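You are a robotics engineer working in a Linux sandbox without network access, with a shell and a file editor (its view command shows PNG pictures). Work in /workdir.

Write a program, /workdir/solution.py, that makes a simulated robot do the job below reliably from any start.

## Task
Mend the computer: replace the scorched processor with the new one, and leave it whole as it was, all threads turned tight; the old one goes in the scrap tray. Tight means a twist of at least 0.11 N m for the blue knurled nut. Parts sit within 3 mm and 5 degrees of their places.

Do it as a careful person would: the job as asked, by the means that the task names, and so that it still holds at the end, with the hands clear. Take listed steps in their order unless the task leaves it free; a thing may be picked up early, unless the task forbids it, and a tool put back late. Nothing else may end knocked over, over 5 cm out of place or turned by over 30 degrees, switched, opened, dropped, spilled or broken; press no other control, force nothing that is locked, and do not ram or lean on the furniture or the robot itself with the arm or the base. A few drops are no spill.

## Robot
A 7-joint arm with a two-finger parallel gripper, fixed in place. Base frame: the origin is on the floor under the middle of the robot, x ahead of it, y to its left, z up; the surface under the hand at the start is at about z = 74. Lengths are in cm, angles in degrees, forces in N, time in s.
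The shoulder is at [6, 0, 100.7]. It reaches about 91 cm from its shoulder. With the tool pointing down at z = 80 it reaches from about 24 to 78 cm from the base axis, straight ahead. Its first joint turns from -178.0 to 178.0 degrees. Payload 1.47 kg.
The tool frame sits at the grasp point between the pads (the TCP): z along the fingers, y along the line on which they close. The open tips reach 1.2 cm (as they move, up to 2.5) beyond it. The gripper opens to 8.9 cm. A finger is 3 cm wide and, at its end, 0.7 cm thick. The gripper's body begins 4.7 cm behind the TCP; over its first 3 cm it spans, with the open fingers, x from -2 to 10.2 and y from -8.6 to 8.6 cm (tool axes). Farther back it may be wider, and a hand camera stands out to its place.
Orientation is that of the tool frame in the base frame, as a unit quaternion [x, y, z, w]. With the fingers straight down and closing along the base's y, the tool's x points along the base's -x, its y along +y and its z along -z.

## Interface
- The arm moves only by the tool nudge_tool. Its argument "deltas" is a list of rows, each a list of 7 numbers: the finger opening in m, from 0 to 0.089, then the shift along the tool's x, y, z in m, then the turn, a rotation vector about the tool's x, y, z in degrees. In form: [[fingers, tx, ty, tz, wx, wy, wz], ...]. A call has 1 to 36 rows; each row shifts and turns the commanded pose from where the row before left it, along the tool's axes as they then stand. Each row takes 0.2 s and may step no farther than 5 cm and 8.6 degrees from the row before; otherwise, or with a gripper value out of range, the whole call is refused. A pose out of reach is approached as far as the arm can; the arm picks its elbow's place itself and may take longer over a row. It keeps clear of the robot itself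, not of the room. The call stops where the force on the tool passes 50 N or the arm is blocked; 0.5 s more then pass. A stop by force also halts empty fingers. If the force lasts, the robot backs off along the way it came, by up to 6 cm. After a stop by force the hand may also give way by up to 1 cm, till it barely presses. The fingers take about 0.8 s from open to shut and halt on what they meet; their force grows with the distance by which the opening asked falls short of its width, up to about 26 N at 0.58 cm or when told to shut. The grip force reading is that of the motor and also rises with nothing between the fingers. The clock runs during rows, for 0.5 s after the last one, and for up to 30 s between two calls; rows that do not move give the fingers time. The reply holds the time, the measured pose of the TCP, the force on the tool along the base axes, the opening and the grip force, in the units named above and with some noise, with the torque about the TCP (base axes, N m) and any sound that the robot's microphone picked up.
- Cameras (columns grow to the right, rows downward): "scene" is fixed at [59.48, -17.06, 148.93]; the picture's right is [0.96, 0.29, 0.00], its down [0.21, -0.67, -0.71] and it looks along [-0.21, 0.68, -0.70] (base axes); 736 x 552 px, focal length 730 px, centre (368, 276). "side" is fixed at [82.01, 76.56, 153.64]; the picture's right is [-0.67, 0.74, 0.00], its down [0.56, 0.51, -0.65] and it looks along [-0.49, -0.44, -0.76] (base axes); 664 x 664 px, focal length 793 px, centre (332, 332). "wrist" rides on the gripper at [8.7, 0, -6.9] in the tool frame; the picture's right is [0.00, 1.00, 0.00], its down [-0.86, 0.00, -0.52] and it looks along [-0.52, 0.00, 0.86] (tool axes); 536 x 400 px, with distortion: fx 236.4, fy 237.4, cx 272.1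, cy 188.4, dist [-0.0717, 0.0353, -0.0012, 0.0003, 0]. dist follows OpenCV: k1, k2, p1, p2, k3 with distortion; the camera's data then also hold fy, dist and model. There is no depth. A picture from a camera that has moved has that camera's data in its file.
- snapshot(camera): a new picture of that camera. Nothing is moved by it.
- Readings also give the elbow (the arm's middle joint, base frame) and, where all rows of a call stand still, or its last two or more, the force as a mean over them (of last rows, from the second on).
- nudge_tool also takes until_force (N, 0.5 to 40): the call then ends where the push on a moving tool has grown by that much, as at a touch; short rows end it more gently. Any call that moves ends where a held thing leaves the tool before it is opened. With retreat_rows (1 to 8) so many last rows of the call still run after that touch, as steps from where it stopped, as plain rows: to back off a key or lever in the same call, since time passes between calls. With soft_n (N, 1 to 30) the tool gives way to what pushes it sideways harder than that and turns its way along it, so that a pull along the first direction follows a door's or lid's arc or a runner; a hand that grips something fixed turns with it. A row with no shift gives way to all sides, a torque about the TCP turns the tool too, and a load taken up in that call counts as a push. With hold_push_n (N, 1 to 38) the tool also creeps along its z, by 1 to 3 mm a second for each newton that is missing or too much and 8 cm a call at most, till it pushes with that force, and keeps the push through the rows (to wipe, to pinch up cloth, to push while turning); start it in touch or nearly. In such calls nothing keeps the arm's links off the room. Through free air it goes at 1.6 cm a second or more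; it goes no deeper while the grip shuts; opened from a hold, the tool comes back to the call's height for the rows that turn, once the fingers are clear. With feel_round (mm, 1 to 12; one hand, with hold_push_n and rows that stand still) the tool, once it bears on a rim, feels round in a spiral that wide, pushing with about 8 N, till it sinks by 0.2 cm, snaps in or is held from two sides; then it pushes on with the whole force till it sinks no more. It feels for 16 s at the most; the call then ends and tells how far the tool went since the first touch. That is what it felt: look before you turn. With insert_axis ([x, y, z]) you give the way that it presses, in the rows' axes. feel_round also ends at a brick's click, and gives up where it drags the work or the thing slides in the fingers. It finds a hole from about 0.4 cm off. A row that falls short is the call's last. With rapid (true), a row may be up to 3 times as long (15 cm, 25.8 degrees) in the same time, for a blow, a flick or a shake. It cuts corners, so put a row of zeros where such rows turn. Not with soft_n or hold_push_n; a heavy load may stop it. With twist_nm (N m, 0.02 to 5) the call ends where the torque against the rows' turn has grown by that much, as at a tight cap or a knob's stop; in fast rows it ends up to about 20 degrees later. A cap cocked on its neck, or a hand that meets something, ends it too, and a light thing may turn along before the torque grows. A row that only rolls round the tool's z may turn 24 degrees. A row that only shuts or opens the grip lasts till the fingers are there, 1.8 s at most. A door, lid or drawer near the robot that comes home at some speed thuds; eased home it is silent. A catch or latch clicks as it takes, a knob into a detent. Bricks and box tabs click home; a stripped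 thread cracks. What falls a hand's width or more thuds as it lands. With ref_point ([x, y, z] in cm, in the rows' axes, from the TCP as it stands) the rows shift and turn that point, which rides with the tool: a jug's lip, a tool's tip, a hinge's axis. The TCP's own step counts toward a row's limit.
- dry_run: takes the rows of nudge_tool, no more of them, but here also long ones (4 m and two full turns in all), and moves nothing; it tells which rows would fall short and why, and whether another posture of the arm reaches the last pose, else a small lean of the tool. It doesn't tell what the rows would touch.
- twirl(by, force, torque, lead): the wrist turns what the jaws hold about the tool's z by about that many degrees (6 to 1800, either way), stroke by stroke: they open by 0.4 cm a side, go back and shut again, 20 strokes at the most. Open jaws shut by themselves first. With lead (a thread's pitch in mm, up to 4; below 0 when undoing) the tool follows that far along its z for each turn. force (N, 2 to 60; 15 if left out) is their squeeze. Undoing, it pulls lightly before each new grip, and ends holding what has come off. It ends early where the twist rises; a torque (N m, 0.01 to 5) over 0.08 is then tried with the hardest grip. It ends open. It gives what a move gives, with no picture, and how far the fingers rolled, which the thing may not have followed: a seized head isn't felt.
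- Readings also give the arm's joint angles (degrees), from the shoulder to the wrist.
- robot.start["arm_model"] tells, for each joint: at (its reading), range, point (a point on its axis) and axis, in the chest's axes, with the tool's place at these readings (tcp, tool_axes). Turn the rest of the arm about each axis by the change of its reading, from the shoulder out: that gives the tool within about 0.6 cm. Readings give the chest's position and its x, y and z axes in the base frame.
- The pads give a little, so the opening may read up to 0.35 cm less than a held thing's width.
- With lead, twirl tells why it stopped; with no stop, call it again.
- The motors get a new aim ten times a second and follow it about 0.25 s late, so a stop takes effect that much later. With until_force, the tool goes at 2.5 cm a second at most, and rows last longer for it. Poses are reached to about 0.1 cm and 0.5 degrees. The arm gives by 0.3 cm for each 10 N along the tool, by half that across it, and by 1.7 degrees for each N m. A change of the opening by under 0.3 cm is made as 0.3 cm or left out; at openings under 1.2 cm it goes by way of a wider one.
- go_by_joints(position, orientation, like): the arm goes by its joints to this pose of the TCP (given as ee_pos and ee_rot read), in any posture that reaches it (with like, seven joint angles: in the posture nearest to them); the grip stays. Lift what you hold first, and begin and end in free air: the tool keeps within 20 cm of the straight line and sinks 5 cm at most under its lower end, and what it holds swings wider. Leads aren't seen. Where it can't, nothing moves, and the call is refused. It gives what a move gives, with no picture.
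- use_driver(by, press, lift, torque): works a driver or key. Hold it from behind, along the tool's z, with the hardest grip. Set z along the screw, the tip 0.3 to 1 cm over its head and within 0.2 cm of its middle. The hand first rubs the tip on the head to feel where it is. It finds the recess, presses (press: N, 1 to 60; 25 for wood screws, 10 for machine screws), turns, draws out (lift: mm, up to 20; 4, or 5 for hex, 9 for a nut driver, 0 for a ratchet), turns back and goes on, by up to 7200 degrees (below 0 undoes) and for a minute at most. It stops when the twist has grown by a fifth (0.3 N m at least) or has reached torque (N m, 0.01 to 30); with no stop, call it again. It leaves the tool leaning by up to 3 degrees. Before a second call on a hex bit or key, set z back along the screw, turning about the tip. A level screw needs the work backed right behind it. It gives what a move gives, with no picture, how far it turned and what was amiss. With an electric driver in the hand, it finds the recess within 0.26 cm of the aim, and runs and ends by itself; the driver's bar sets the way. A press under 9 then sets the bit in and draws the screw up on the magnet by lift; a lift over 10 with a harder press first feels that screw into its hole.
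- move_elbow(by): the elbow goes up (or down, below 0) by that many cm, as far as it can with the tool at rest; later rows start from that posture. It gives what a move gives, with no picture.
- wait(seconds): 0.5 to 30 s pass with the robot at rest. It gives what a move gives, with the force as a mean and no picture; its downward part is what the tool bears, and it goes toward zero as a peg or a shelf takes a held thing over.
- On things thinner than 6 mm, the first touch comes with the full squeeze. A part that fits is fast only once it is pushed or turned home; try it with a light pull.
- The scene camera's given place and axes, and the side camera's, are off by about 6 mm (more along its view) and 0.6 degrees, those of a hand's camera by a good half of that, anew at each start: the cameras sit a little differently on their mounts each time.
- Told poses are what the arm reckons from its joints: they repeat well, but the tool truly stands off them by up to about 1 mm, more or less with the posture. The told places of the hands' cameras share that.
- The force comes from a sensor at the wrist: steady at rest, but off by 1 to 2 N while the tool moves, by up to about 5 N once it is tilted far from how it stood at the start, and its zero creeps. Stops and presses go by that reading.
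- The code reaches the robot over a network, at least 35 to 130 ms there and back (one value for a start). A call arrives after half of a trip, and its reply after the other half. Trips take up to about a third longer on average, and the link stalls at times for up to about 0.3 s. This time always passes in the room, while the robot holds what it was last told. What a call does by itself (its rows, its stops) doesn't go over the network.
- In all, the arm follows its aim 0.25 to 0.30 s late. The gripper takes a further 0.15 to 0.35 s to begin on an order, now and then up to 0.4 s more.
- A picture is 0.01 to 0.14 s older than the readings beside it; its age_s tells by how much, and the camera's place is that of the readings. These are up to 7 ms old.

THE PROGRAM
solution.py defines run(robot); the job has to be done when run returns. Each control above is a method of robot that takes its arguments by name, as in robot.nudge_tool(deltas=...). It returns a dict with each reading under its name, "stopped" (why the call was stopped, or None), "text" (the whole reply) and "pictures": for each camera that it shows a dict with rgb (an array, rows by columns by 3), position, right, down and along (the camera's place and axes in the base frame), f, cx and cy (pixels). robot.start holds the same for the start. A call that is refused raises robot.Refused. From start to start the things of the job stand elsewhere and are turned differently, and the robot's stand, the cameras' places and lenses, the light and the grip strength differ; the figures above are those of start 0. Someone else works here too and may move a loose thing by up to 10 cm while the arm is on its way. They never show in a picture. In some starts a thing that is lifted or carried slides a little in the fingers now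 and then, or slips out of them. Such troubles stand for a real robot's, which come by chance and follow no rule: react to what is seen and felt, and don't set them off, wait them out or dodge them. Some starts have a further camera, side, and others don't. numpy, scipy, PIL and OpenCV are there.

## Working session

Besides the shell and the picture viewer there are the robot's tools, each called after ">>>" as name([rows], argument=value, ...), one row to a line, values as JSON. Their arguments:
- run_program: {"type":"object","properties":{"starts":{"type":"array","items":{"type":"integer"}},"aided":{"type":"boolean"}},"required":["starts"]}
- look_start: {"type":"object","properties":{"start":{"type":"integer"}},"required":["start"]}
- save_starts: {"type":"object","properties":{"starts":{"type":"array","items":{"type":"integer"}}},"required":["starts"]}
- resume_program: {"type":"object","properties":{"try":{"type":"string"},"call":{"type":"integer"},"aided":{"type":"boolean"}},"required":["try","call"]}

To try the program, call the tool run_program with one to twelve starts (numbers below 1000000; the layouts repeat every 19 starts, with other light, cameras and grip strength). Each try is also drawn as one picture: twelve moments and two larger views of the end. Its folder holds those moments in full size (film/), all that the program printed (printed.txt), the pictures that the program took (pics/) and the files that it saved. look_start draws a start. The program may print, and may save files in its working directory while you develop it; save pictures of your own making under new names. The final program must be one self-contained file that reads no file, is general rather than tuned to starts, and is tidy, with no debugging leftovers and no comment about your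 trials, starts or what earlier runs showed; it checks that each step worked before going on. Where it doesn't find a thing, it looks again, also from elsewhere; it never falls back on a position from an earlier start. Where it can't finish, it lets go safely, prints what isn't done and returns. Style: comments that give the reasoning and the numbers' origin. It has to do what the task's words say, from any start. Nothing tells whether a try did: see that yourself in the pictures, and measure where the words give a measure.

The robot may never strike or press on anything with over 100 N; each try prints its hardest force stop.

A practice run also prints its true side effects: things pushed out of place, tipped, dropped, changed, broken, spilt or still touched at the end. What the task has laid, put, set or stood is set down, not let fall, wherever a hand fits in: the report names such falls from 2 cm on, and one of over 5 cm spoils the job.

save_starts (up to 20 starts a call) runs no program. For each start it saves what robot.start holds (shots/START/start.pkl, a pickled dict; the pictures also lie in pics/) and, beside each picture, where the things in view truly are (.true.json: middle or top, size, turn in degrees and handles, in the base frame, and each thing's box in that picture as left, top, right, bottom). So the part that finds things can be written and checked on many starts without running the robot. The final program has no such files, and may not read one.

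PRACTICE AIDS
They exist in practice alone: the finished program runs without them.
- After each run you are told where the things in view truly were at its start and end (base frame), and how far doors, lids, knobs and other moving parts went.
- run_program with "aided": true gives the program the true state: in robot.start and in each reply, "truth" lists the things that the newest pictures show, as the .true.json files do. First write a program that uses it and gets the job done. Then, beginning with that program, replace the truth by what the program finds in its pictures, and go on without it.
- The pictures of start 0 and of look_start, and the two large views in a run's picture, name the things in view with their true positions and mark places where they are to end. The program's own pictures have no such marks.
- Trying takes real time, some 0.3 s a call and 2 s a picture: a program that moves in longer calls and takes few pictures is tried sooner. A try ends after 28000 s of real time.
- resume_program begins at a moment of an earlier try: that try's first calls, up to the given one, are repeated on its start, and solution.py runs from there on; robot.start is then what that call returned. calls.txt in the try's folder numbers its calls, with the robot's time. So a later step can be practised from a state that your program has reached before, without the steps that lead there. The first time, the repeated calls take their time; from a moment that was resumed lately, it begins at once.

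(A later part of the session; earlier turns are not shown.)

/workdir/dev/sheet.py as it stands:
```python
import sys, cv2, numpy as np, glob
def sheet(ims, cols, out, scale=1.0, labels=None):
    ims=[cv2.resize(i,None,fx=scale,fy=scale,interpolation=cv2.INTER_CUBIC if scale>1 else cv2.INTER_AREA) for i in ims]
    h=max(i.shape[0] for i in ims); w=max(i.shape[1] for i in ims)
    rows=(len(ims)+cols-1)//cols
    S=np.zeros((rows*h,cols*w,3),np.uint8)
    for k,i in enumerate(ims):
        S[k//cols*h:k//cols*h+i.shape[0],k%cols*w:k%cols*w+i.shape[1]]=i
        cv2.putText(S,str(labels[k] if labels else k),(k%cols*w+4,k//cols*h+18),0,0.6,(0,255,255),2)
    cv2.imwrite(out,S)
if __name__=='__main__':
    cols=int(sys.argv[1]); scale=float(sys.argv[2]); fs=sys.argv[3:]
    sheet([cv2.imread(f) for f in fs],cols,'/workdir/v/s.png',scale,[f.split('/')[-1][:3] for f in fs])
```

View /workdir/v/s.png

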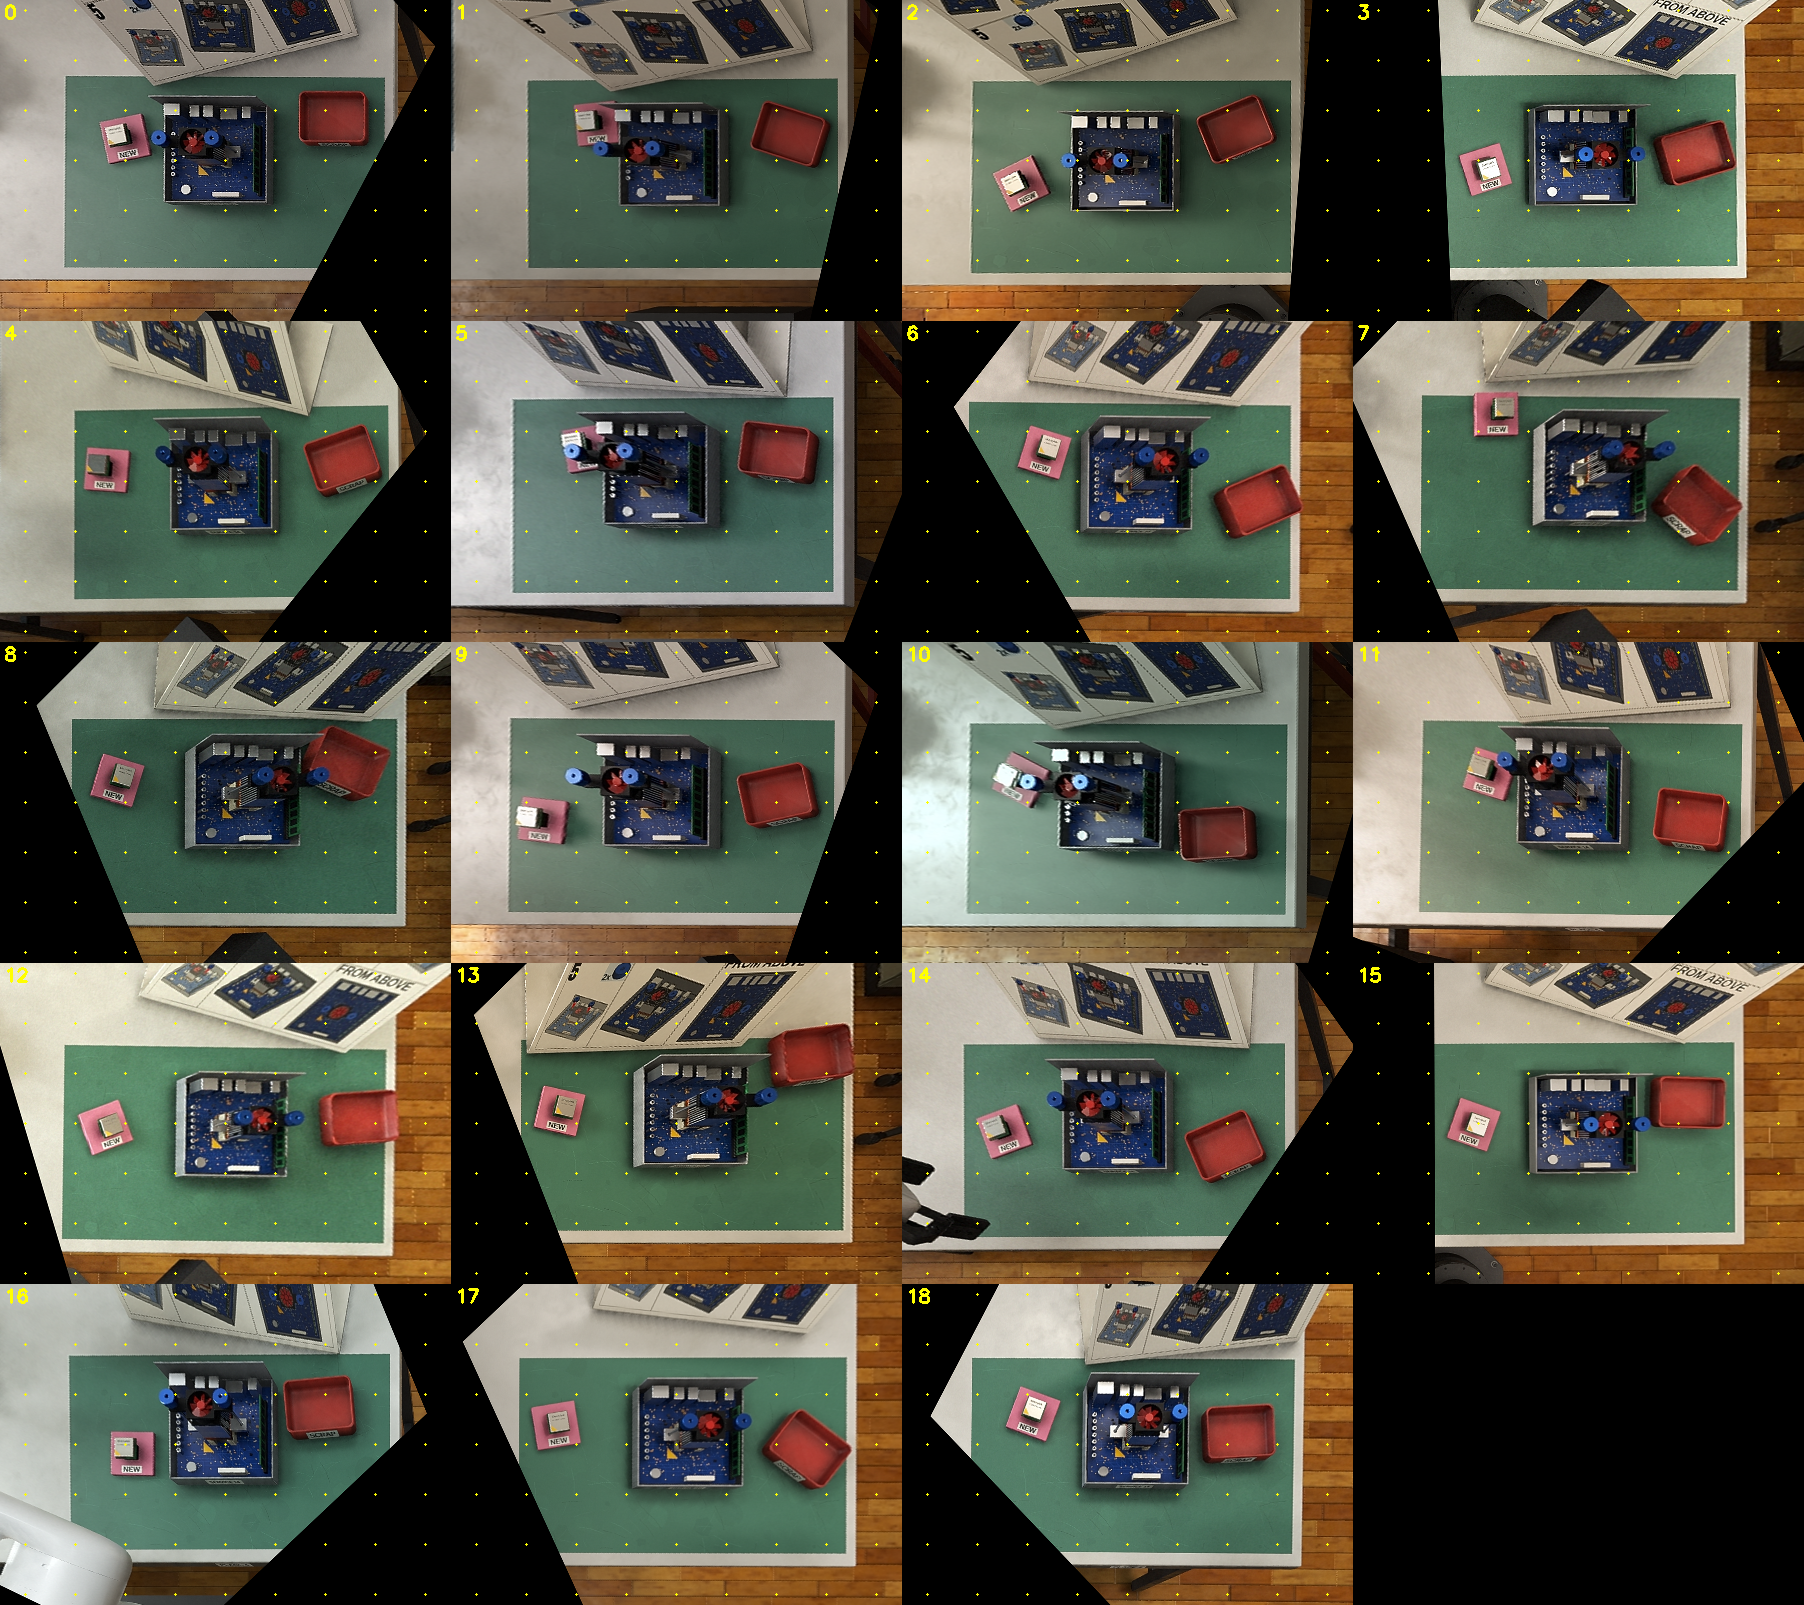

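```bash
cd /workdir && cat > dev/lib0.py <<'EOF'
import numpy as np, cv2, pickle, json
from scipy.spatial.transform import Rotation as Rot

def down(psi):
    c, s = np.cos(np.radians(psi)), np.sin(np.radians(psi))
    return np.array([[c, s, 0], [s, -c, 0], [0, 0, -1.0]])
def wrap(a): return (a + 180) % 360 - 180

class Arm:
    def __init__(self, robot):
        self.robot = robot
        self.r = robot.start
        self.grip = self.r['grip_width']
        self.shots = []
    @property
    def p(self): return np.array(self.r['ee_pos'], float)
    @property
    def R(self): return Rot.from_quat(self.r['ee_rot']).as_matrix()
    @property
    def F(self): return np.array(self.r['ft_force'], float)
    @property
    def psi(self):
        R=self.R; h=np.degrees(np.arctan2(R[1,0],R[0,0]))
        ref=np.degrees(np.arctan2(self.p[1],self.p[0]-6))-self.r['joint angles'][6]
        return ref+wrap(h-ref)
    def show(self, tag=''):
        r=self.r; R=self.R
        print(tag, 't', r['time_s'], r['ee_pos'], 'psi %.1f'%self.psi, np.round(np.degrees(R[:2,2]),1), 'F', r['ft_force'], 'T', r['wrist_torque'], 'w', r['grip_width'], r['grasp_force'], 'j', r['joint angles'][0],r['joint angles'][-1], r['stopped'] or '')
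    def extra(self):
        print([l for l in self.r['text'].split('\n') if not any(l.startswith(s) for s in ('time','ee_','ft_','wrist','gr','joint','elbow','chest'))])
    def raw(self, rr, **kw):
        self.r = self.robot.nudge_tool(deltas=[[float(x) for x in r] for r in rr], **kw)
    def move(self, p, psi=None, grip=None, step=4.0, turn=7.0, hold=0, **kw):
        if grip is not None: self.grip = min(grip, 8.9)
        p=np.array(p,float); p0,R0,h0=self.p,self.R,self.psi
        if psi is None: psi=h0
        lean=Rot.from_matrix(down(h0).T@R0).as_rotvec()
        n=int(max(1,np.ceil(np.linalg.norm(p-p0)/step),np.ceil(abs(psi-h0)/turn)))
        rows=[];Rk=R0
        for k in range(1,n+1):
            Rn=down(h0+(psi-h0)*k/n)@Rot.from_rotvec(lean*(1-k/n)).as_matrix()
            rows.append([self.grip/100,*(Rk.T@(p-p0)/n/100),*np.degrees(Rot.from_matrix(Rk.T@Rn).as_rotvec())]); Rk=Rn
        rows+=[[self.grip/100,0,0,0,0,0,0]]*hold
        for k in range(0, len(rows), 36):
            self.raw(rows[k:k+36], **kw)
            if self.r['stopped']: break
    def shift(self, d, n=1, hold=0, **kw):
        d=self.R.T@np.array(d,float)/100/n
        self.raw([[self.grip/100,*d,0,0,0]]*n+[[self.grip/100,0,0,0,0,0,0]]*hold, **kw)
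    def fingers(self, w, n=1):
        self.grip = w
        self.raw([[w/100,0,0,0,0,0,0]]*n)
    def snap(self, cam='wrist', tag=''):
        s = self.s = self.robot.snapshot(camera=cam)
        self.shots.append(dict(tag=tag, cam=cam, pic=s['pictures'][cam], p=self.p, R=self.R, w=self.r['grip_width'], truth=s.get('truth')))
        return s['pictures'][cam]
    def dump(self):
        pickle.dump(self.shots, open('shots.pkl', 'wb'))

def things(r, name):
    t = r['truth']
    if isinstance(t, dict): t = t['things']
    return [x for x in t if x['name'] == name]
EOF
cat > dev/e4.py <<'EOF'
def run(robot):
    a = Arm(robot)
    c = np.array([40.72,40.62]); yaw = -45
    u = np.array([np.cos(np.radians(yaw)), np.sin(np.radians(yaw)), 0]); v = np.cross([0,0,1], u)
    def P(x, y, z): return np.array([c[0], c[1], z]) + x*u + y*v
    psi = yaw + 180
    a.grip=2.0
    def park(x,y,z,w,tag):
        a.move(P(x,y,a.p[2]),psi); a.move(P(x,y,z+1),psi,hold=2); a.snap(tag=tag+' low')
        a.shift([0,0,-2],n=14,until_force=4); a.show('touch'); a.extra()
        a.fingers(w); a.show('open'); a.snap(tag=tag+' set'); a.shift([0,0,8],n=2,hold=2); a.snap(tag=tag+' above')
        a.move(P(x,y,92),psi)
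    a.shift([0,0,1.5],n=3,hold=2); a.show('lift'); a.snap(tag='nut up')
    a.shift([0,0,4],n=1,hold=2); a.snap(tag='nut up2')
    park(-22,-16.5,76.8,4,'nutA')
    a.move(P(4.6,0,92),psi,grip=3.6); a.move(P(4.6,0,85.0), psi, step=2, hold=3); a.show('at')
    for k in range(14):
        a.raw([[.036,0,0,0,0,0,24]]*10)
        a.fingers(2.0)
        a.raw([[.02,0,0,-0.00053/10,0,0,-24]]*10); a.show('turn')
        if k>=9:
            z=a.p[2]; a.shift([0,0,0.2],hold=2); a.show('pull')
            if a.F[2]>-1.5: break
            a.shift([0,0,-0.2])
        a.fingers(3.6)
    a.shift([0,0,1.5],n=3,hold=2); a.show('lift'); a.shift([0,0,4])
    park(-16,-16.5,76.8,4,'nutB')
    a.move(P(0,0,90),psi,grip=8.9,hold=2); a.snap(tag='fan on')
    a.move(P(0,0,87),psi-90,hold=2); a.snap(tag='fan on'); a.snap('side')
    a.move(P(0,0,87),psi,grip=6.2)
    a.move(P(0,0,83.0),psi,step=1,hold=2); a.show('at'); a.snap(tag='fan open')
    a.fingers(4.3); a.show('grip'); a.snap(tag='fan held')
    a.shift([0,0,3],n=10,hold=2); a.show('lift'); a.snap(tag='fan up'); a.snap('side')
    a.shift([0,0,4]); 
    park(-6,-16.5,76.6,6.2,'fan')
    a.move(P(0,0,90),psi,grip=8.9,hold=2); a.snap(tag='block on')
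    a.move(P(0,0,87),psi-90,hold=2); a.snap(tag='block on'); a.snap('side')
    a.move(P(0,0,87),psi,grip=6.2)
    a.move(P(0,0,81.0),psi,step=1,hold=2); a.show('at'); a.snap(tag='block open')
    a.fingers(4.3); a.show('grip'); a.snap(tag='block held')
    a.shift([0,0,3],n=10,hold=2); a.show('lift'); a.snap(tag='block up')
    a.shift([0,0,4.5],n=10,hold=2); a.show('lift'); a.snap(tag='block up'); a.snap('side')
    a.shift([0,0,3]); 
    park(9,-16.5,78.0,6.2,'block')
    a.move(P(0,0,90),psi,grip=8.9,hold=2); a.snap(tag='old')
    a.move(P(0,0,86),psi,hold=2); a.snap(tag='old')
    a.move(P(0,0,86),psi-90,hold=2); a.snap(tag='old'); a.snap('side'); a.snap('scene')
    for t in a.s['truth']: print(t)
    a.dump()
EOF
cat dev/lib0.py dev/e4.py > solution.py; tail -3 runs/005_start0/calls.txt
```

```text
84 146.6 s nudge_tool
85 147.8 s nudge_tool
86 147.9 s snapshot
```

>>> resume_program(try="005_start0", call=85, aided=true)

```text
start 0: the program ran to its end; ended at 323 s after 122 calls; force stops 0; side effects: none; picture: runs/006_start0/film.png
truly, at the start (base frame, cm): new processor middle [29.5, 57.1, 76.1], turned -33.0 degrees; finned cooling block middle [40.7, 40.7, 78.7], turned -45.0 degrees; processor fan middle [40.7, 40.7, 81.3], turned -45.0 degrees; blue knurled nut middle [37.4, 43.9, 83.0], turned -45.0 degrees; blue knurled nut middle [43.9, 37.4, 83.0], turned -45.0 degrees; scrap tray top [61.8, 30.0, 74.4], turned -45.0 degrees; processor carrier middle [29.5, 57.1, 74.9], turned -33.0 degrees
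truly, at the end (base frame, cm): new processor middle [29.5, 57.1, 76.1], turned -33.0 degrees; finned cooling block middle [35.4, 22.7, 75.7], turned -45.0 degrees; processor fan middle [24.9, 33.3, 74.9], turned -45.0 degrees; blue knurled nut middle [13.7, 44.6, 74.7], turned -180.0 degrees; blue knurled nut middle [17.7, 40.4, 74.7], turned -180.0 degrees; scorched processor middle [40.6, 40.7, 76.8], turned -45.0 degrees; scrap tray top [61.8, 30.0, 74.4], turned -45.0 degrees; open computer case middle [40.6, 40.7, 78.6], turned -45.0 degrees; processor carrier middle [29.5, 57.1, 74.9], turned -33.0 degrees; scrap tray middle [61.8, 30.0, 75.2], turned -45.0 degrees; computer leaflet middle [63.9, 58.1, 87.3], turned -31.0 degrees
 t 296.4 [40.72, 40.61, 80.96] psi 134.9 [ 0.2 -0.2] F [0.5, -0.3, 0.0] T [0.06, 0.08, 0.01] w 6.19 0.0 j 50.2 -85.4 
grip t 298.2 [40.72, 40.61, 80.97] psi 134.9 [ 0.2 -0.2] F [0.8, -0.3, 0.0] T [0.06, 0.13, 0.01] w 5.02 25.3 j 50.2 -85.4 
lift t 301.3 [40.71, 40.67, 83.96] psi 134.9 [ 0.2 -0.2] F [0.8, -0.2, -2.0] T [0.04, 0.11, 0.02] w 5.02 25.3 j 49.9 -85.3 
lift t 304.4 [40.74, 40.63, 88.5] psi 134.9 [ 0.2 -0.2] F [0.6, -0.2, -1.8] T [0.04, 0.1, 0.01] w 5.02 25.6 j 49.5 -85.2 
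touch t 311.9 [35.43, 22.63, 77.96] psi 135.0 [-0.2  0.2] F [0.5, -0.1, -1.8] T [0.02, 0.07, 0.03] w 5.02 25.1 j 44.9 -98.6 stopped in row 11: the force on the tool changed by as much as was asked; the commanded pose now lies on the row's line, as far along as the tool got
["stopped in row 11: the force on the tool changed by as much as was asked; the commanded pose now lies on the row's line, as far along as the tool got"]
open t 313.1 [35.44, 22.64, 77.97] psi 135.0 [-0.1  0.1] F [0.8, 0.0, 0.2] T [0.01, 0.11, 0.02] w 6.16 0.1 j 44.9 -98.6 
{'name': 'new processor', 'centre': [29.5, 57.1, 76.1], 'size': [4.0, 4.0, 0.6], 'yaw': -33.0, 'tilt': 0, 'foot_top_z': [75.8, 76.3]}
{'name': 'finned cooling block', 'centre': [35.4, 22.7, 75.7], 'size': [11.0, 5.0, 3.4], 'yaw': -45.0, 'tilt': 0, 'foot_top_z': [74.0, 77.4]}
{'name': 'processor fan', 'centre': [24.9, 33.3, 74.9], 'size': [11.0, 5.0, 1.8], 'yaw': -45.0, 'tilt': 0, 'foot_top_z': [74.0, 75.8]}
{'name': 'blue knurled nut', 'centre': [13.7, 44.6, 74.7], 'size': [2.6, 2.6, 1.5], 'yaw': -180.0, 'tilt': 0, 'foot_top_z': [74.0, 75.5]}
{'name': 'blue knurled nut', 'centre': [17.7, 40.4, 74.7], 'size': [2.6, 2.6, 1.5], 'yaw': -180.0, 'tilt': 0, 'foot_top_z': [74.0, 75.5]}
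{'name': 'scorched processor', 'centre': [40.6, 40.7, 76.8], 'size': [4.0, 4.0, 0.6], 'yaw': -45.0, 'tilt': 0, 'foot_top_z': [76.5, 77.0]}
{'name': 'scrap tray', 'top': [61.8, 30.0, 74.4], 'size': [11.4, 8.4], 'yaw': -45.0}
{'name': 'open computer case', 'centre': [40.6, 40.7, 78.6], 'size': [20.0, 19.0, 9.3], 'yaw': -45.0, 'tilt': 0, 'foot_top_z': [74.0, 83.3]}
{'name': 'processor carrier', 'centre': [29.5, 57.1, 74.9], 'size': [8.5, 8.5, 1.8], 'yaw': -33.0, 'tilt': 0, 'foot_top_z': [74.0, 75.8]}
{'name': 'scrap tray', 'centre': [61.8, 30.0, 75.2], 'size': [13.0, 10.0, 2.5], 'yaw': -45.0, 'tilt': 0, 'foot_top_z': [74.0, 76.5]}
{'name': 'computer leaflet', 'centre': [63.9, 58.1, 87.3], 'size': [42.0, 19.3, 26.5], 'yaw': -31.0, 'tilt': 0, 'foot_top_z': [74.0, 100.5]}
```

```bash
cd /workdir; grep -v "^\[\|^{" runs/006_start0/printed.txt | cut -c1-150 | tail -n +10 | head -32; cd dev; cat > show.py <<'EOF'
import sys,pickle,cv2
from sheet import sheet
S=pickle.load(open(f'/workdir/runs/{sys.argv[1]}/shots.pkl','rb'))
if len(sys.argv)<3:
    print([(i,s['cam'][0],s['tag']) for i,s in enumerate(S)]); sys.exit()
idx=eval(sys.argv[2]); cols=int(sys.argv[3]); sc=float(sys.argv[4]); crop=eval(sys.argv[5]) if len(sys.argv)>5 else (0,0,9999,9999)
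sheet([S[i]['pic']['rgb'][crop[1]:crop[3],crop[0]:crop[2],::-1].copy() for i in idx],cols,'/workdir/v/s.png',sc,[f"{i} {S[i]['tag']}" for i in idx])
EOF
python3 show.py 006_start0
```

```text
turn t 212.0 [43.92, 37.36, 85.56] psi 135.2 [0.4 0.1] F [0.4, 2.1, -0.4] T [0.11, 0.11, -0.02] w 2.51 20.4 j 53.6 -93.2 
turn t 219.7 [43.91, 37.37, 85.63] psi 135.2 [0.4 0.1] F [0.2, 2.5, -0.8] T [0.02, 0.09, 0.01] w 2.51 20.5 j 52.5 -92.9 
turn t 228.0 [43.95, 37.33, 85.72] psi 135.1 [ 0.4 -0. ] F [1.4, 0.5, -1.8] T [0.08, 0.1, 0.01] w 2.51 20.1 j 52.1 -92.7 
turn t 235.8 [43.92, 37.37, 85.83] psi 135.2 [ 0.6 -0. ] F [1.4, 2.8, -1.9] T [0.11, 0.12, -0.02] w 2.51 19.7 j 51.4 -92.3 
turn t 243.8 [43.92, 37.34, 85.98] psi 135.1 [ 0.2 -0.1] F [1.0, -0.5, -0.3] T [0.09, 0.14, 0.0] w 2.51 19.7 j 51.6 -92.5 
pull t 245.0 [43.93, 37.35, 86.18] psi 135.0 [ 0.3 -0.1] F [0.6, -0.2, 0.0] T [0.03, 0.08, 0.0] w 2.51 20.2 j 51.7 -92.3 
lift t 246.6 [44.01, 37.31, 87.64] psi 135.0 [ 0.3 -0.1] F [0.7, -0.4, -0.1] T [0.06, 0.1, 0.0] w 2.51 20.4 j 51.6 -92.1 
touch t 253.5 [17.79, 40.37, 77.04] psi 135.0 [-0.  -0.1] F [0.5, -0.2, 0.7] T [0.07, 0.07, 0.01] w 2.51 20.4 j 69.6 -59.9 stopped in row 8: the force
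open t 254.9 [17.8, 40.37, 77.04] psi 135.0 [-0.  -0.1] F [0.7, -0.3, 0.4] T [0.06, 0.1, 0.02] w 3.95 0.1 j 69.6 -59.9 
at t 268.9 [40.62, 40.63, 83.01] psi 135.0 [ 0.2 -0.2] F [0.5, -0.3, 0.5] T [0.05, 0.08, 0.0] w 6.19 0.1 j 54.6 -87.0 
grip t 270.8 [40.62, 40.63, 83.04] psi 135.0 [ 0.2 -0.2] F [0.4, -0.2, 0.5] T [0.03, 0.05, 0.0] w 5.02 25.4 j 54.6 -87.0 
lift t 273.9 [40.68, 40.59, 86.02] psi 135.0 [ 0.2 -0.1] F [0.5, -0.2, -0.4] T [0.03, 0.07, 0.0] w 5.02 25.5 j 54.4 -86.7 
touch t 281.0 [24.96, 33.32, 76.78] psi 134.9 [0.1 0.3] F [0.7, -0.2, 0.8] T [0.01, 0.07, 0.01] w 5.02 25.4 j 57.8 -74.0 stopped in row 8: the force o
open t 282.2 [24.88, 33.28, 76.78] psi 134.9 [0.1 0.3] F [0.5, -0.2, 0.3] T [0.04, 0.08, 0.02] w 6.19 0.0 j 57.9 -73.9 
at t 296.4 [40.72, 40.61, 80.96] psi 134.9 [ 0.2 -0.2] F [0.5, -0.3, 0.0] T [0.06, 0.08, 0.01] w 6.19 0.0 j 50.2 -85.4 
grip t 298.2 [40.72, 40.61, 80.97] psi 134.9 [ 0.2 -0.2] F [0.8, -0.3, 0.0] T [0.06, 0.13, 0.01] w 5.02 25.3 j 50.2 -85.4 
lift t 301.3 [40.71, 40.67, 83.96] psi 134.9 [ 0.2 -0.2] F [0.8, -0.2, -2.0] T [0.04, 0.11, 0.02] w 5.02 25.3 j 49.9 -85.3 
lift t 304.4 [40.74, 40.63, 88.5] psi 134.9 [ 0.2 -0.2] F [0.6, -0.2, -1.8] T [0.04, 0.1, 0.01] w 5.02 25.6 j 49.5 -85.2 
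touch t 311.9 [35.43, 22.63, 77.96] psi 135.0 [-0.2  0.2] F [0.5, -0.1, -1.8] T [0.02, 0.07, 0.03] w 5.02 25.1 j 44.9 -98.6 stopped in row 11: the for
open t 313.1 [35.44, 22.64, 77.97] psi 135.0 [-0.1  0.1] F [0.8, 0.0, 0.2] T [0.01, 0.11, 0.02] w 6.16 0.1 j 44.9 -98.6 
[(0, 'w', 'nut up'), (1, 'w', 'nut up2'), (2, 'w', 'nutA low'), (3, 'w', 'nutA set'), (4, 'w', 'nutA above'), (5, 'w', 'nutB low'), (6, 'w', 'nutB set'), (7, 'w', 'nutB above'), (8, 'w', 'fan on'), (9, 'w', 'fan on'), (10, 's', ''), (11, 'w', 'fan open'), (12, 'w', 'fan held'), (13, 'w', 'fan up'), (14, 's', ''), (15, 'w', 'fan low'), (16, 'w', 'fan set'), (17, 'w', 'fan above'), (18, 'w', 'block on'), (19, 'w', 'block on'), (20, 's', ''), (21, 'w', 'block open'), (22, 'w', 'block held'), (23, 'w', 'block up'), (24, 'w', 'block up'), (25, 's', ''), (26, 'w', 'block low'), (27, 'w', 'block set'), (28, 'w', 'block above'), (29, 'w', 'old'), (30, 'w', 'old'), (31, 'w', 'old'), (32, 's', ''), (33, 's', '')]
```

```bash
cd /workdir/dev; python3 show.py 006_start0 "[0,1,3,4,8,9,12,13,16,17,18,19,22,23,24,28]" 4 1.8 "(140,60,400,330)"; cp ../v/s.png ../v/s1.png;  python3 show.py 006_start0 "[29,30,31]" 3 3.2 "(170,80,370,300)"
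```

```text
(no output)
```

View /workdir/v/s1.png

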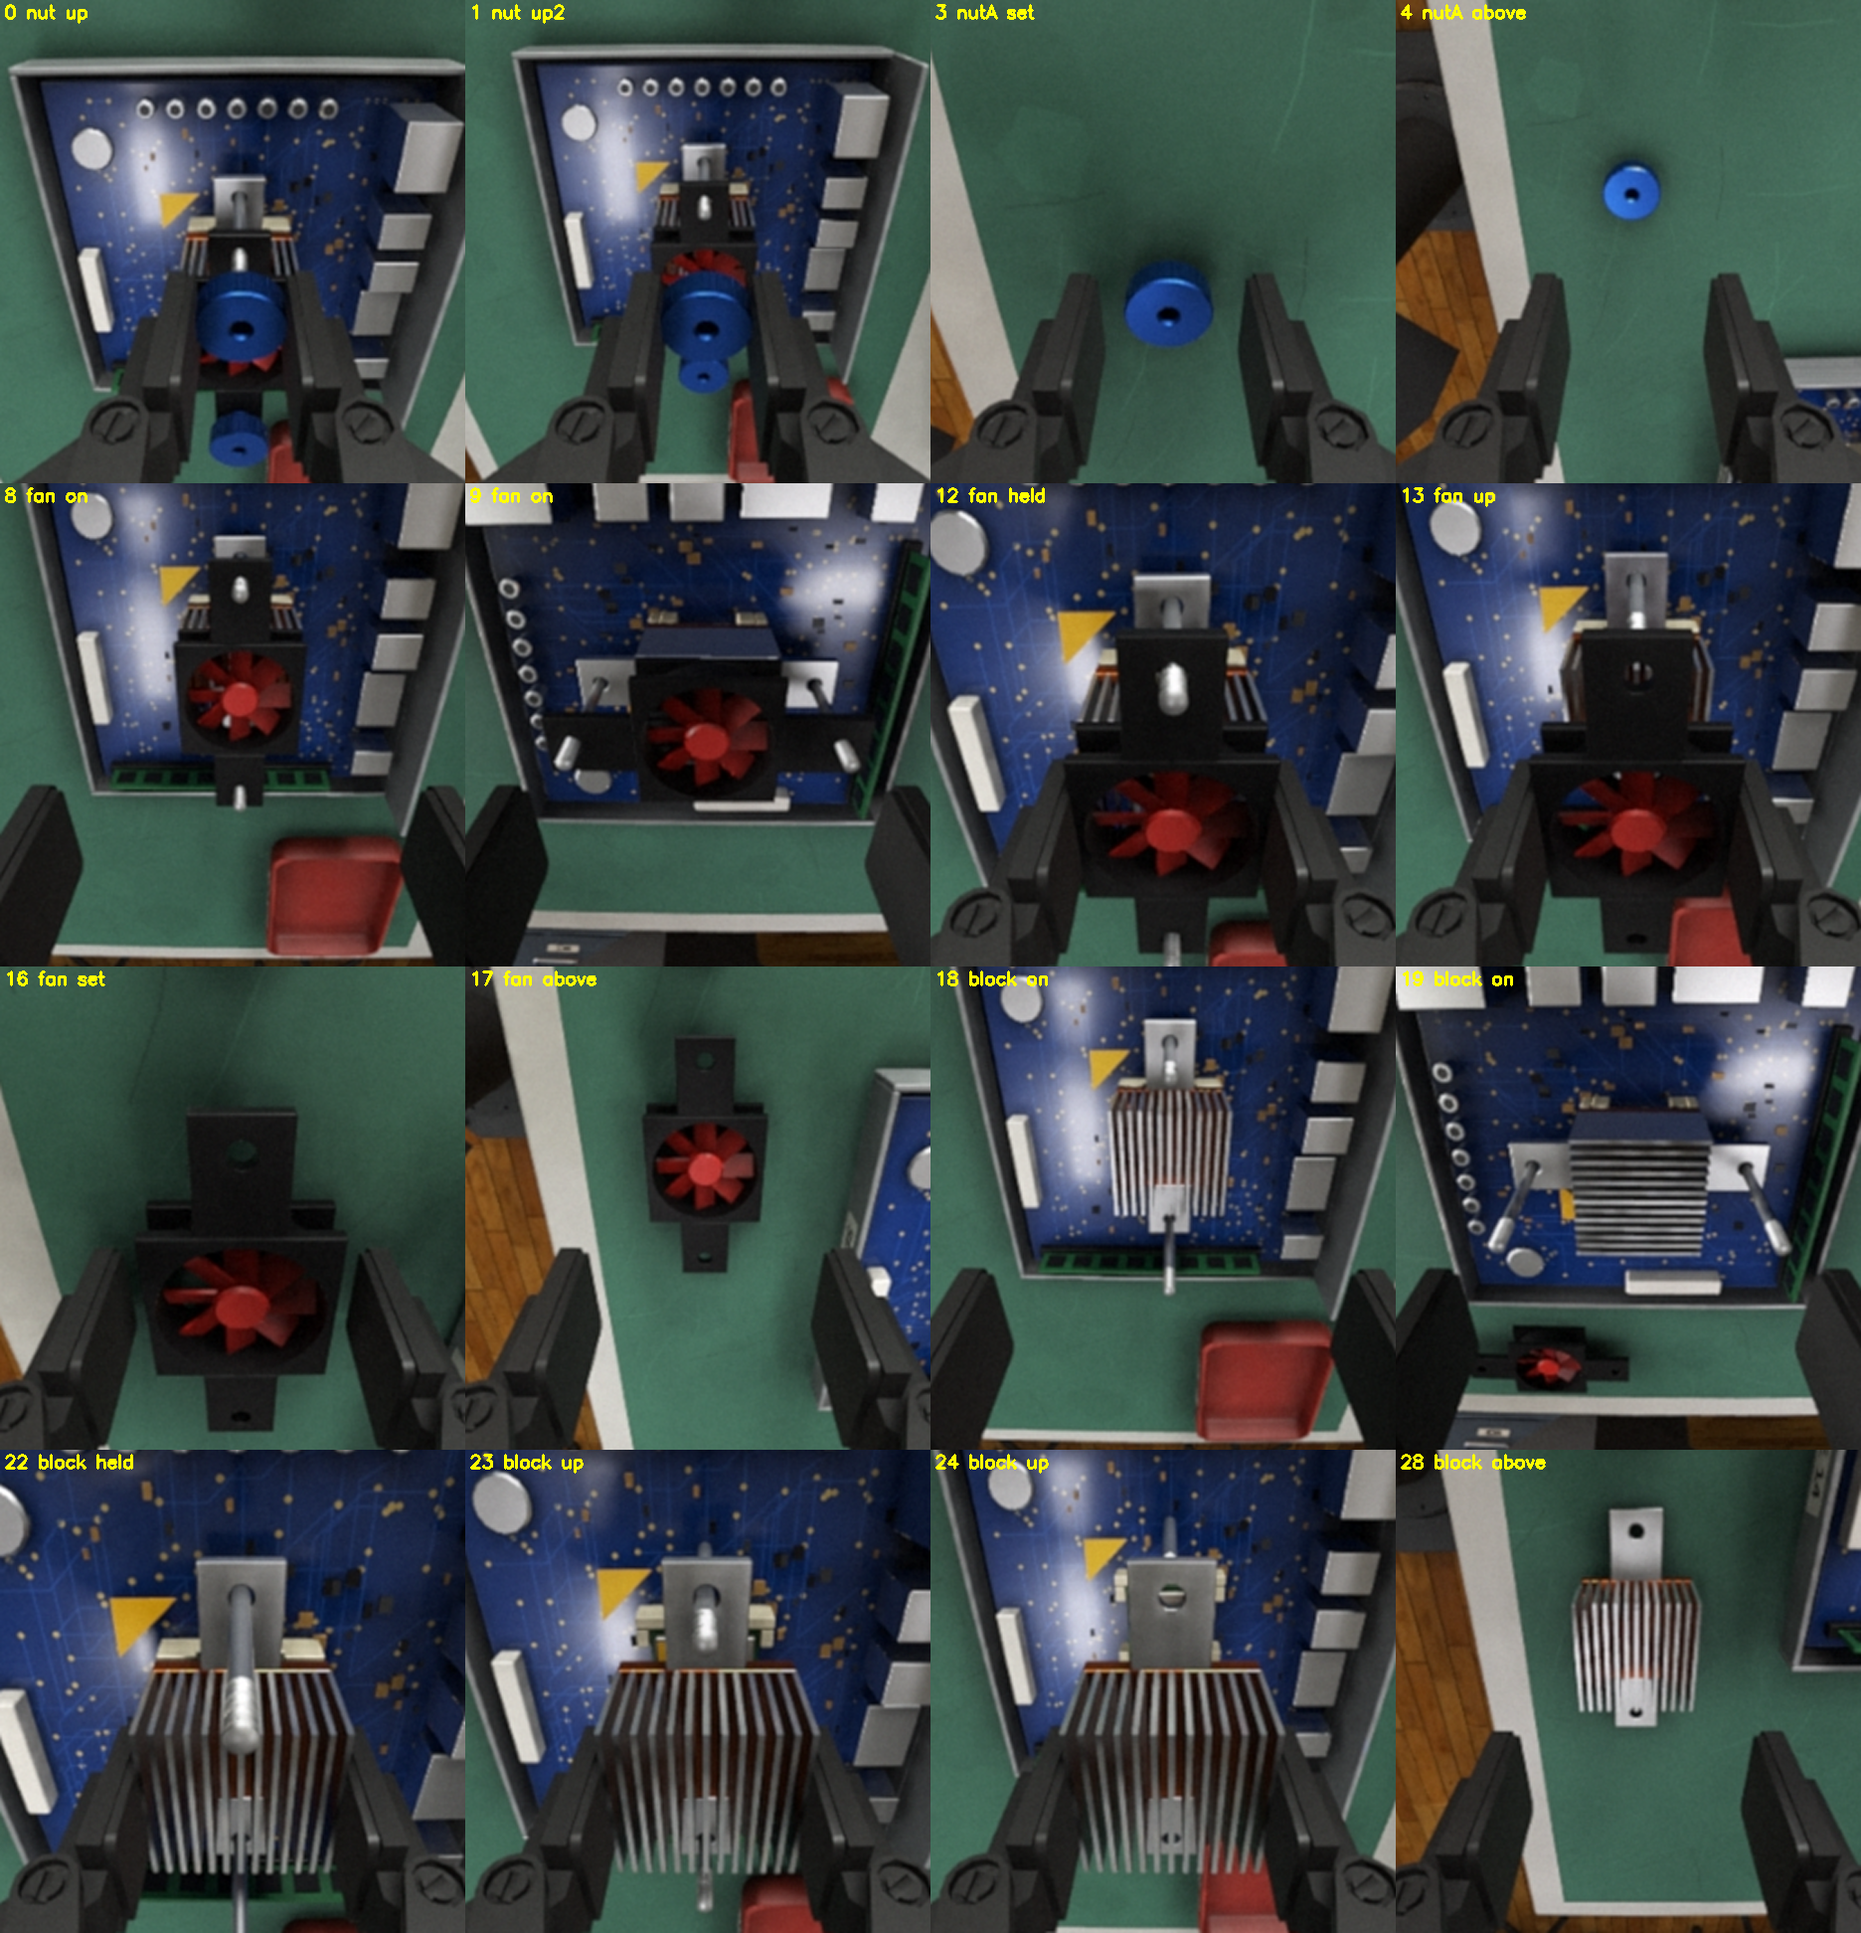

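View /workdir/v/s.png

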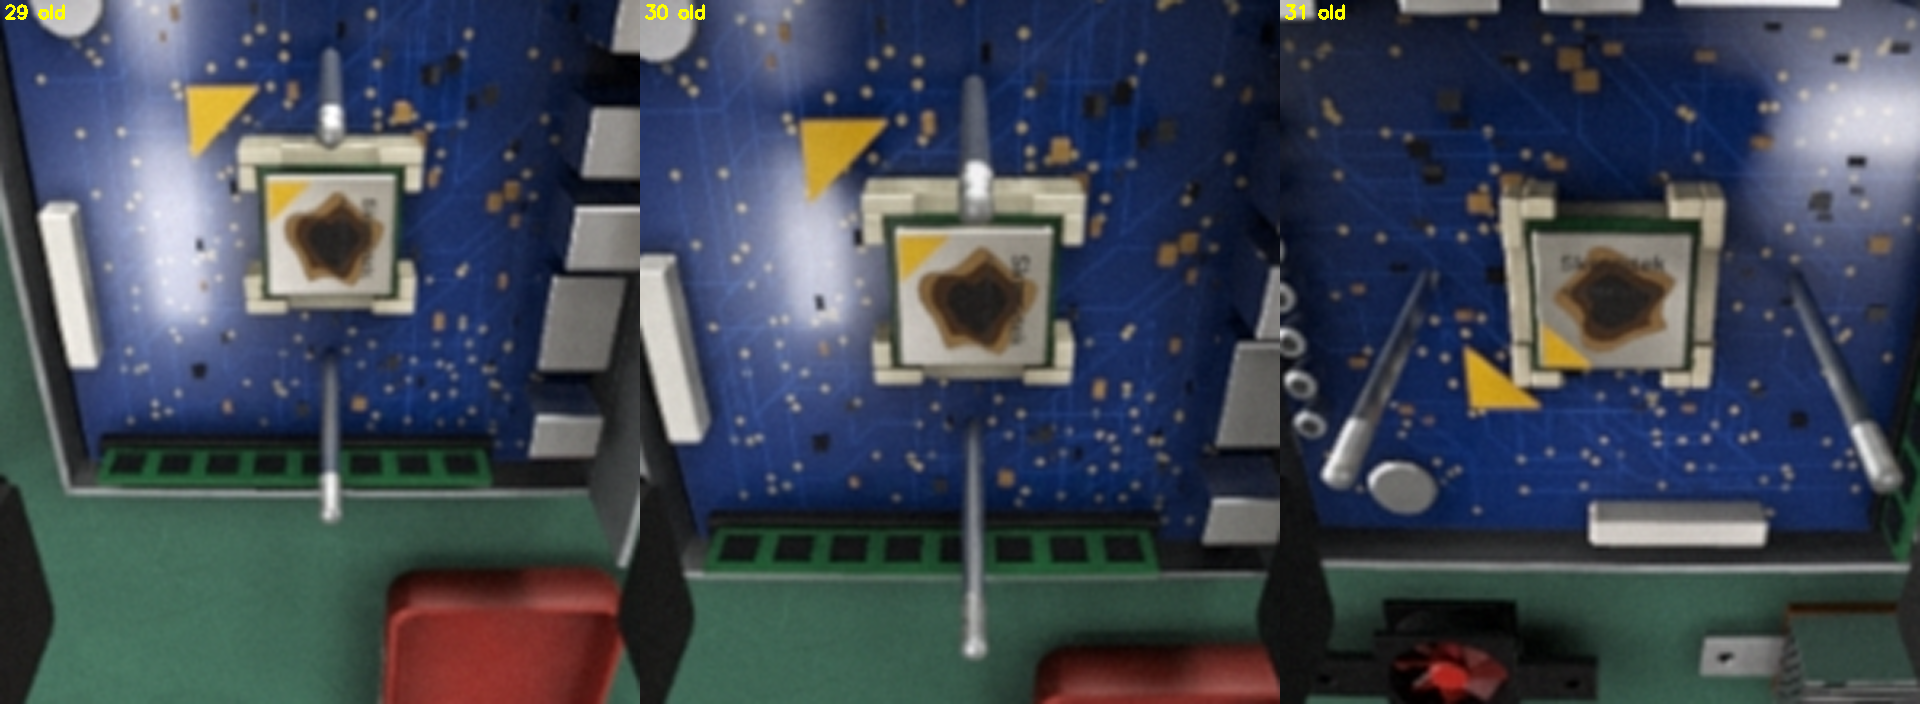

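```bash
cd /workdir/dev; cat > calib.py <<'EOF'
import numpy as np, cv2, pickle
from scipy.spatial.transform import Rotation as Rot
from scipy.optimize import least_squares

class View:
    def __init__(self, pic, fix=np.zeros(6)):
        self.pic=pic; self.rgb=pic['rgb']
        A=np.array([pic['right'],pic['down'],pic['along']],float).T
        U,_,Vt=np.linalg.svd(A); A=U@Vt
        self.A=A@Rot.from_rotvec(np.radians(fix[3:6])).as_matrix()
        self.c=np.array(pic['position'],float)+A@fix[:3]
        s=1+(fix[6] if len(fix)>6 else 0)
        self.K=np.array([[pic['f']*s,0,pic['cx']+(fix[7] if len(fix)>7 else 0)],[0,pic.get('fy',pic['f'])*s,pic['cy']+(fix[8] if len(fix)>7 else 0)],[0,0,1.]])
        self.dist=np.array(pic.get('dist',np.zeros(5)),float)
    def project(self,P):
        d=(np.asarray(P,float)-self.c)@self.A
        z=np.maximum(d[...,2],1e-3); x=d[...,0]/z; y=d[...,1]/z
        k1,k2,p1,p2,k3=self.dist; r2=np.minimum(x*x+y*y,4); k=1+r2*(k1+r2*(k2+r2*k3))
        x,y=x*k+2*p1*x*y+p2*(r2+2*x*x), y*k+p1*(r2+2*y*y)+2*p2*x*y
        return np.stack([self.K[0,0]*x+self.K[0,2],self.K[1,1]*y+self.K[1,2]],-1)
    def rays(self,uv):
        n=cv2.undistortPointsIter(np.asarray(uv,float).reshape(-1,1,2),self.K,self.dist,None,None,(3,20,1e-6)).reshape(-1,2)
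        return np.c_[n,np.ones(len(n))]@self.A.T
    def hit(self,uv,z):
        d=self.rays(uv); return self.c+d*((z-self.c[2])/d[:,2])[:,None]
    def sample(self,P,img=None):
        uv=self.project(P).astype(np.float32)
        return cv2.remap(self.rgb if img is None else img,uv[...,0],uv[...,1],cv2.INTER_CUBIC)

def grid(c,yaw,z,h,res):
    u=np.array([np.cos(np.radians(yaw)),np.sin(np.radians(yaw)),0]); v=np.cross([0,0,1],u)
    t=np.arange(-h,h+1e-6,res)
    U,V=np.meshgrid(t,-t)
    return np.array([c[0],c[1],z])+U[...,None]*u+V[...,None]*v

def calibrate(pics,c,yaw,zb,free=(0,1,2,3,4,5),verbose=True):
    fix=np.zeros(9); res=0.06
    for it,reach in enumerate((20,6,4)):
        G=grid(c,yaw,zb,10,res)
        V=[View(p,fix) for p in pics]
        maps=[]
        for v in V:
            g=np.log(v.sample(G)[...,0].astype(np.float32)+25)
            maps.append(cv2.GaussianBlur(g,(0,0),1.0)-cv2.GaussianBlur(g,(0,0),4))
        M=[]; h=14
        for i in range(len(V)):
          for j in range(i):
            for y in range(h+reach,G.shape[0]-h-reach,14):
                for x in range(h+reach,G.shape[1]-h-reach,14):
                    T=maps[i][y-h:y+h+1,x-h:x+h+1]
                    if T.std()<0.01: continue
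                    S=cv2.matchTemplate(maps[j][y-h-reach:y+h+reach+1,x-h-reach:x+h+reach+1],T,cv2.TM_CCOEFF_NORMED)
                    _,m,_,(a,b)=cv2.minMaxLoc(S)
                    if m<0.75 or min(a,b)==0 or max(a,b)==2*reach: continue
                    H=np.array([[S[b,a-1]+S[b,a+1]-2*m,(S[b+1,a+1]+S[b-1,a-1]-S[b+1,a-1]-S[b-1,a+1])/4],[0,S[b-1,a]+S[b+1,a]-2*m]]); H[1,0]=H[0,1]
                    if np.linalg.eigvalsh(H).max()>-0.04: continue
                    d=-np.linalg.solve(H,[(S[b,a+1]-S[b,a-1])/2,(S[b+1,a]-S[b-1,a])/2])+[a-reach,b-reach]
                    Q=G[y,x]+d[0]*(G[0,1]-G[0,0])+d[1]*(G[1,0]-G[0,0])
                    M.append((i,j,*V[i].project(G[y,x]),*V[j].project(Q)))
        M=np.array(M); I=M[:,0].astype(int); J=M[:,1].astype(int)
        def resid(q,prior=True):
            f=np.zeros(9); f[list(free)]=q[:-1]
            W=[View(p,f) for p in pics]; A=np.zeros((len(M),3)); B=A.copy()
            for k,w in enumerate(W):
                if (I==k).any(): A[I==k]=w.hit(M[I==k,2:4],q[-1])
                if (J==k).any(): B[J==k]=w.hit(M[J==k,4:6],q[-1])
            r=((A-B)[:,:2]/0.05).ravel()
            return np.r_[r,f[:3]/0.3,f[3:6]/0.4] if prior else r.reshape(-1,2)*0.05
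        s=least_squares(resid,np.r_[fix[list(free)],zb],loss='cauchy',f_scale=2 if it==0 else 1)
        fix[list(free)]=s.x[:-1]; zb=s.x[-1]
        r=resid(s.x,False)
        if verbose: print(len(M),np.round(fix,3),round(zb,3),'med',np.median(np.linalg.norm(r,axis=1)).round(4))
    if verbose:
        for i in range(len(V)):
            print(' '.join('%6.3f,%6.3f(%3d)'%(*np.median(r[(I==i)&(J==j)],0),((I==i)&(J==j)).sum()) if ((I==i)&(J==j)).any() else '     -      ' for j in range(i)))
    return fix,zb
if __name__=='__main__':
    S=pickle.load(open('/workdir/runs/003_start0/shots.pkl','rb'))
    W=[s for s in S if s['cam']=='wrist']
    pics=[W[i]['pic'] for i in (0,1,2,9,10,11)]
    calibrate(pics,(40.66,40.66),-45,74.9)
    calibrate(pics,(40.66,40.66),-45,74.9,free=range(9))
EOF
time python3 calib.py
```

```text
1230 [-0.102 -1.369  2.989  0.069 -0.124 -0.25   0.     0.     0.   ] 72.451 med 0.0417
1178 [-0.1   -1.401  3.029  0.062 -0.136 -0.232  0.     0.     0.   ] 72.388 med 0.0385
1121 [-0.105 -1.422  3.084  0.093 -0.12  -0.251  0.     0.     0.   ] 72.319 med 0.0334

-0.014,-0.018(164)
-0.005, 0.002(105)  0.012, 0.008(117)
 0.003, 0.009( 96)  0.027, 0.026( 96)  0.011, 0.011( 80)
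 0.016,-0.006( 30)  0.035, 0.016( 36)  0.018,-0.007( 36)  0.004,-0.019( 44)
-0.009, 0.014( 74)  0.012, 0.014( 75) -0.006,-0.002( 90) -0.036,-0.001( 53) -0.030, 0.025( 25)
1230 [-1.290e-01 -1.925e+00  4.010e+00 -1.320e-01 -2.130e-01 -3.810e-01
 -1.000e-03 -7.570e-01  1.274e+00] 71.305 med 0.0416
1180 [-1.180e-01 -1.814e+00  3.800e+00 -1.050e-01 -2.810e-01 -3.360e-01
 -1.000e-03 -8.970e-01  1.039e+00] 71.535 med 0.0384
1124 [-1.240e-01 -1.841e+00  3.862e+00 -4.300e-02 -2.350e-01 -3.590e-01
 -2.000e-03 -7.780e-01  7.760e-01] 71.48 med 0.0345

-0.014,-0.018(167)
-0.001,-0.002(109)  0.013, 0.008(119)
-0.002, 0.006( 94)  0.023, 0.021( 94)  0.011, 0.008( 80)
 0.013,-0.010( 30)  0.033, 0.012( 37)  0.021,-0.012( 36)  0.007,-0.019( 42)
-0.007, 0.010( 73)  0.013, 0.011( 75) -0.004, 0.002( 89) -0.034,-0.002( 55) -0.028, 0.034( 24)
real	0m7.251s
user	0m8.070s
sys	0m0.109s
```

```bash
cd /workdir/dev; python3 - <<'EOF'
s=open('calib.py').read()
s=s.replace("return np.r_[r,f[:3]/0.3,f[3:6]/0.4] if prior","r=np.sign(r)*np.sqrt(np.log1p((r/(2 if it==0 else 1))**2))*(2 if it==0 else 1) if prior else r\n            return np.r_[r*0.3,f[:3]/0.3,f[3:6]/0.4,(q[-1]-zb0)/zs] if prior")
s=s.replace("loss='cauchy',f_scale=2 if it==0 else 1","diff_step=None").replace("verbose=True):\n    fix=np.zeros(9)","verbose=True,zs=0.01):\n    zb0=zb; fix=np.zeros(9)")
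open('calib.py','w').write(s)
EOF
cat > t1.py <<'EOF'
from calib import *
np.set_printoptions(suppress=True,precision=3,linewidth=150)
S=pickle.load(open('/workdir/runs/003_start0/shots.pkl','rb'))
W=[s for s in S if s['cam']=='wrist']
pics=[W[i]['pic'] for i in (0,1,2,9,10,11)]
fix,zb=calibrate(pics,(40.66,40.66),-45,75.0,verbose=False); print(fix,zb)
# nut top hole centres
def tri(vs,uvs):
    A=np.zeros((3,3));b=np.zeros(3)
    for v,uv in zip(vs,uvs):
        d=v.rays([uv])[0]; d/=np.linalg.norm(d); M=np.eye(3)-np.outer(d,d); A+=M;b+=M@v.c
    return np.linalg.solve(A,b)
from sheet import sheet
ims=[]
for n in ((37.41,43.91),(43.91,37.41),(40.66,40.66)):
  for p in pics:
    im=View(p,fix).sample(grid(n,-45,83.77 if n[0]!=40.66 else 82.0,2,0.0133))[...,::-1].copy()
    im=(255*(im/255)**0.7).astype(np.uint8)
    cv2.circle(im,(150,150),int(1.3/0.0133),(0,255,255),1); cv2.circle(im,(150,150),int(.25/0.0133),(0,255,255),1)
    ims.append(im)
sheet(ims,6,'/workdir/v/s.png')
pickle.dump(fix,open('fix0.pkl','wb'))
EOF
python3 t1.py
```

```text
[-0.059 -0.08   0.751 -0.026 -0.276 -0.008  0.     0.     0.   ] 75.00067676224036
```

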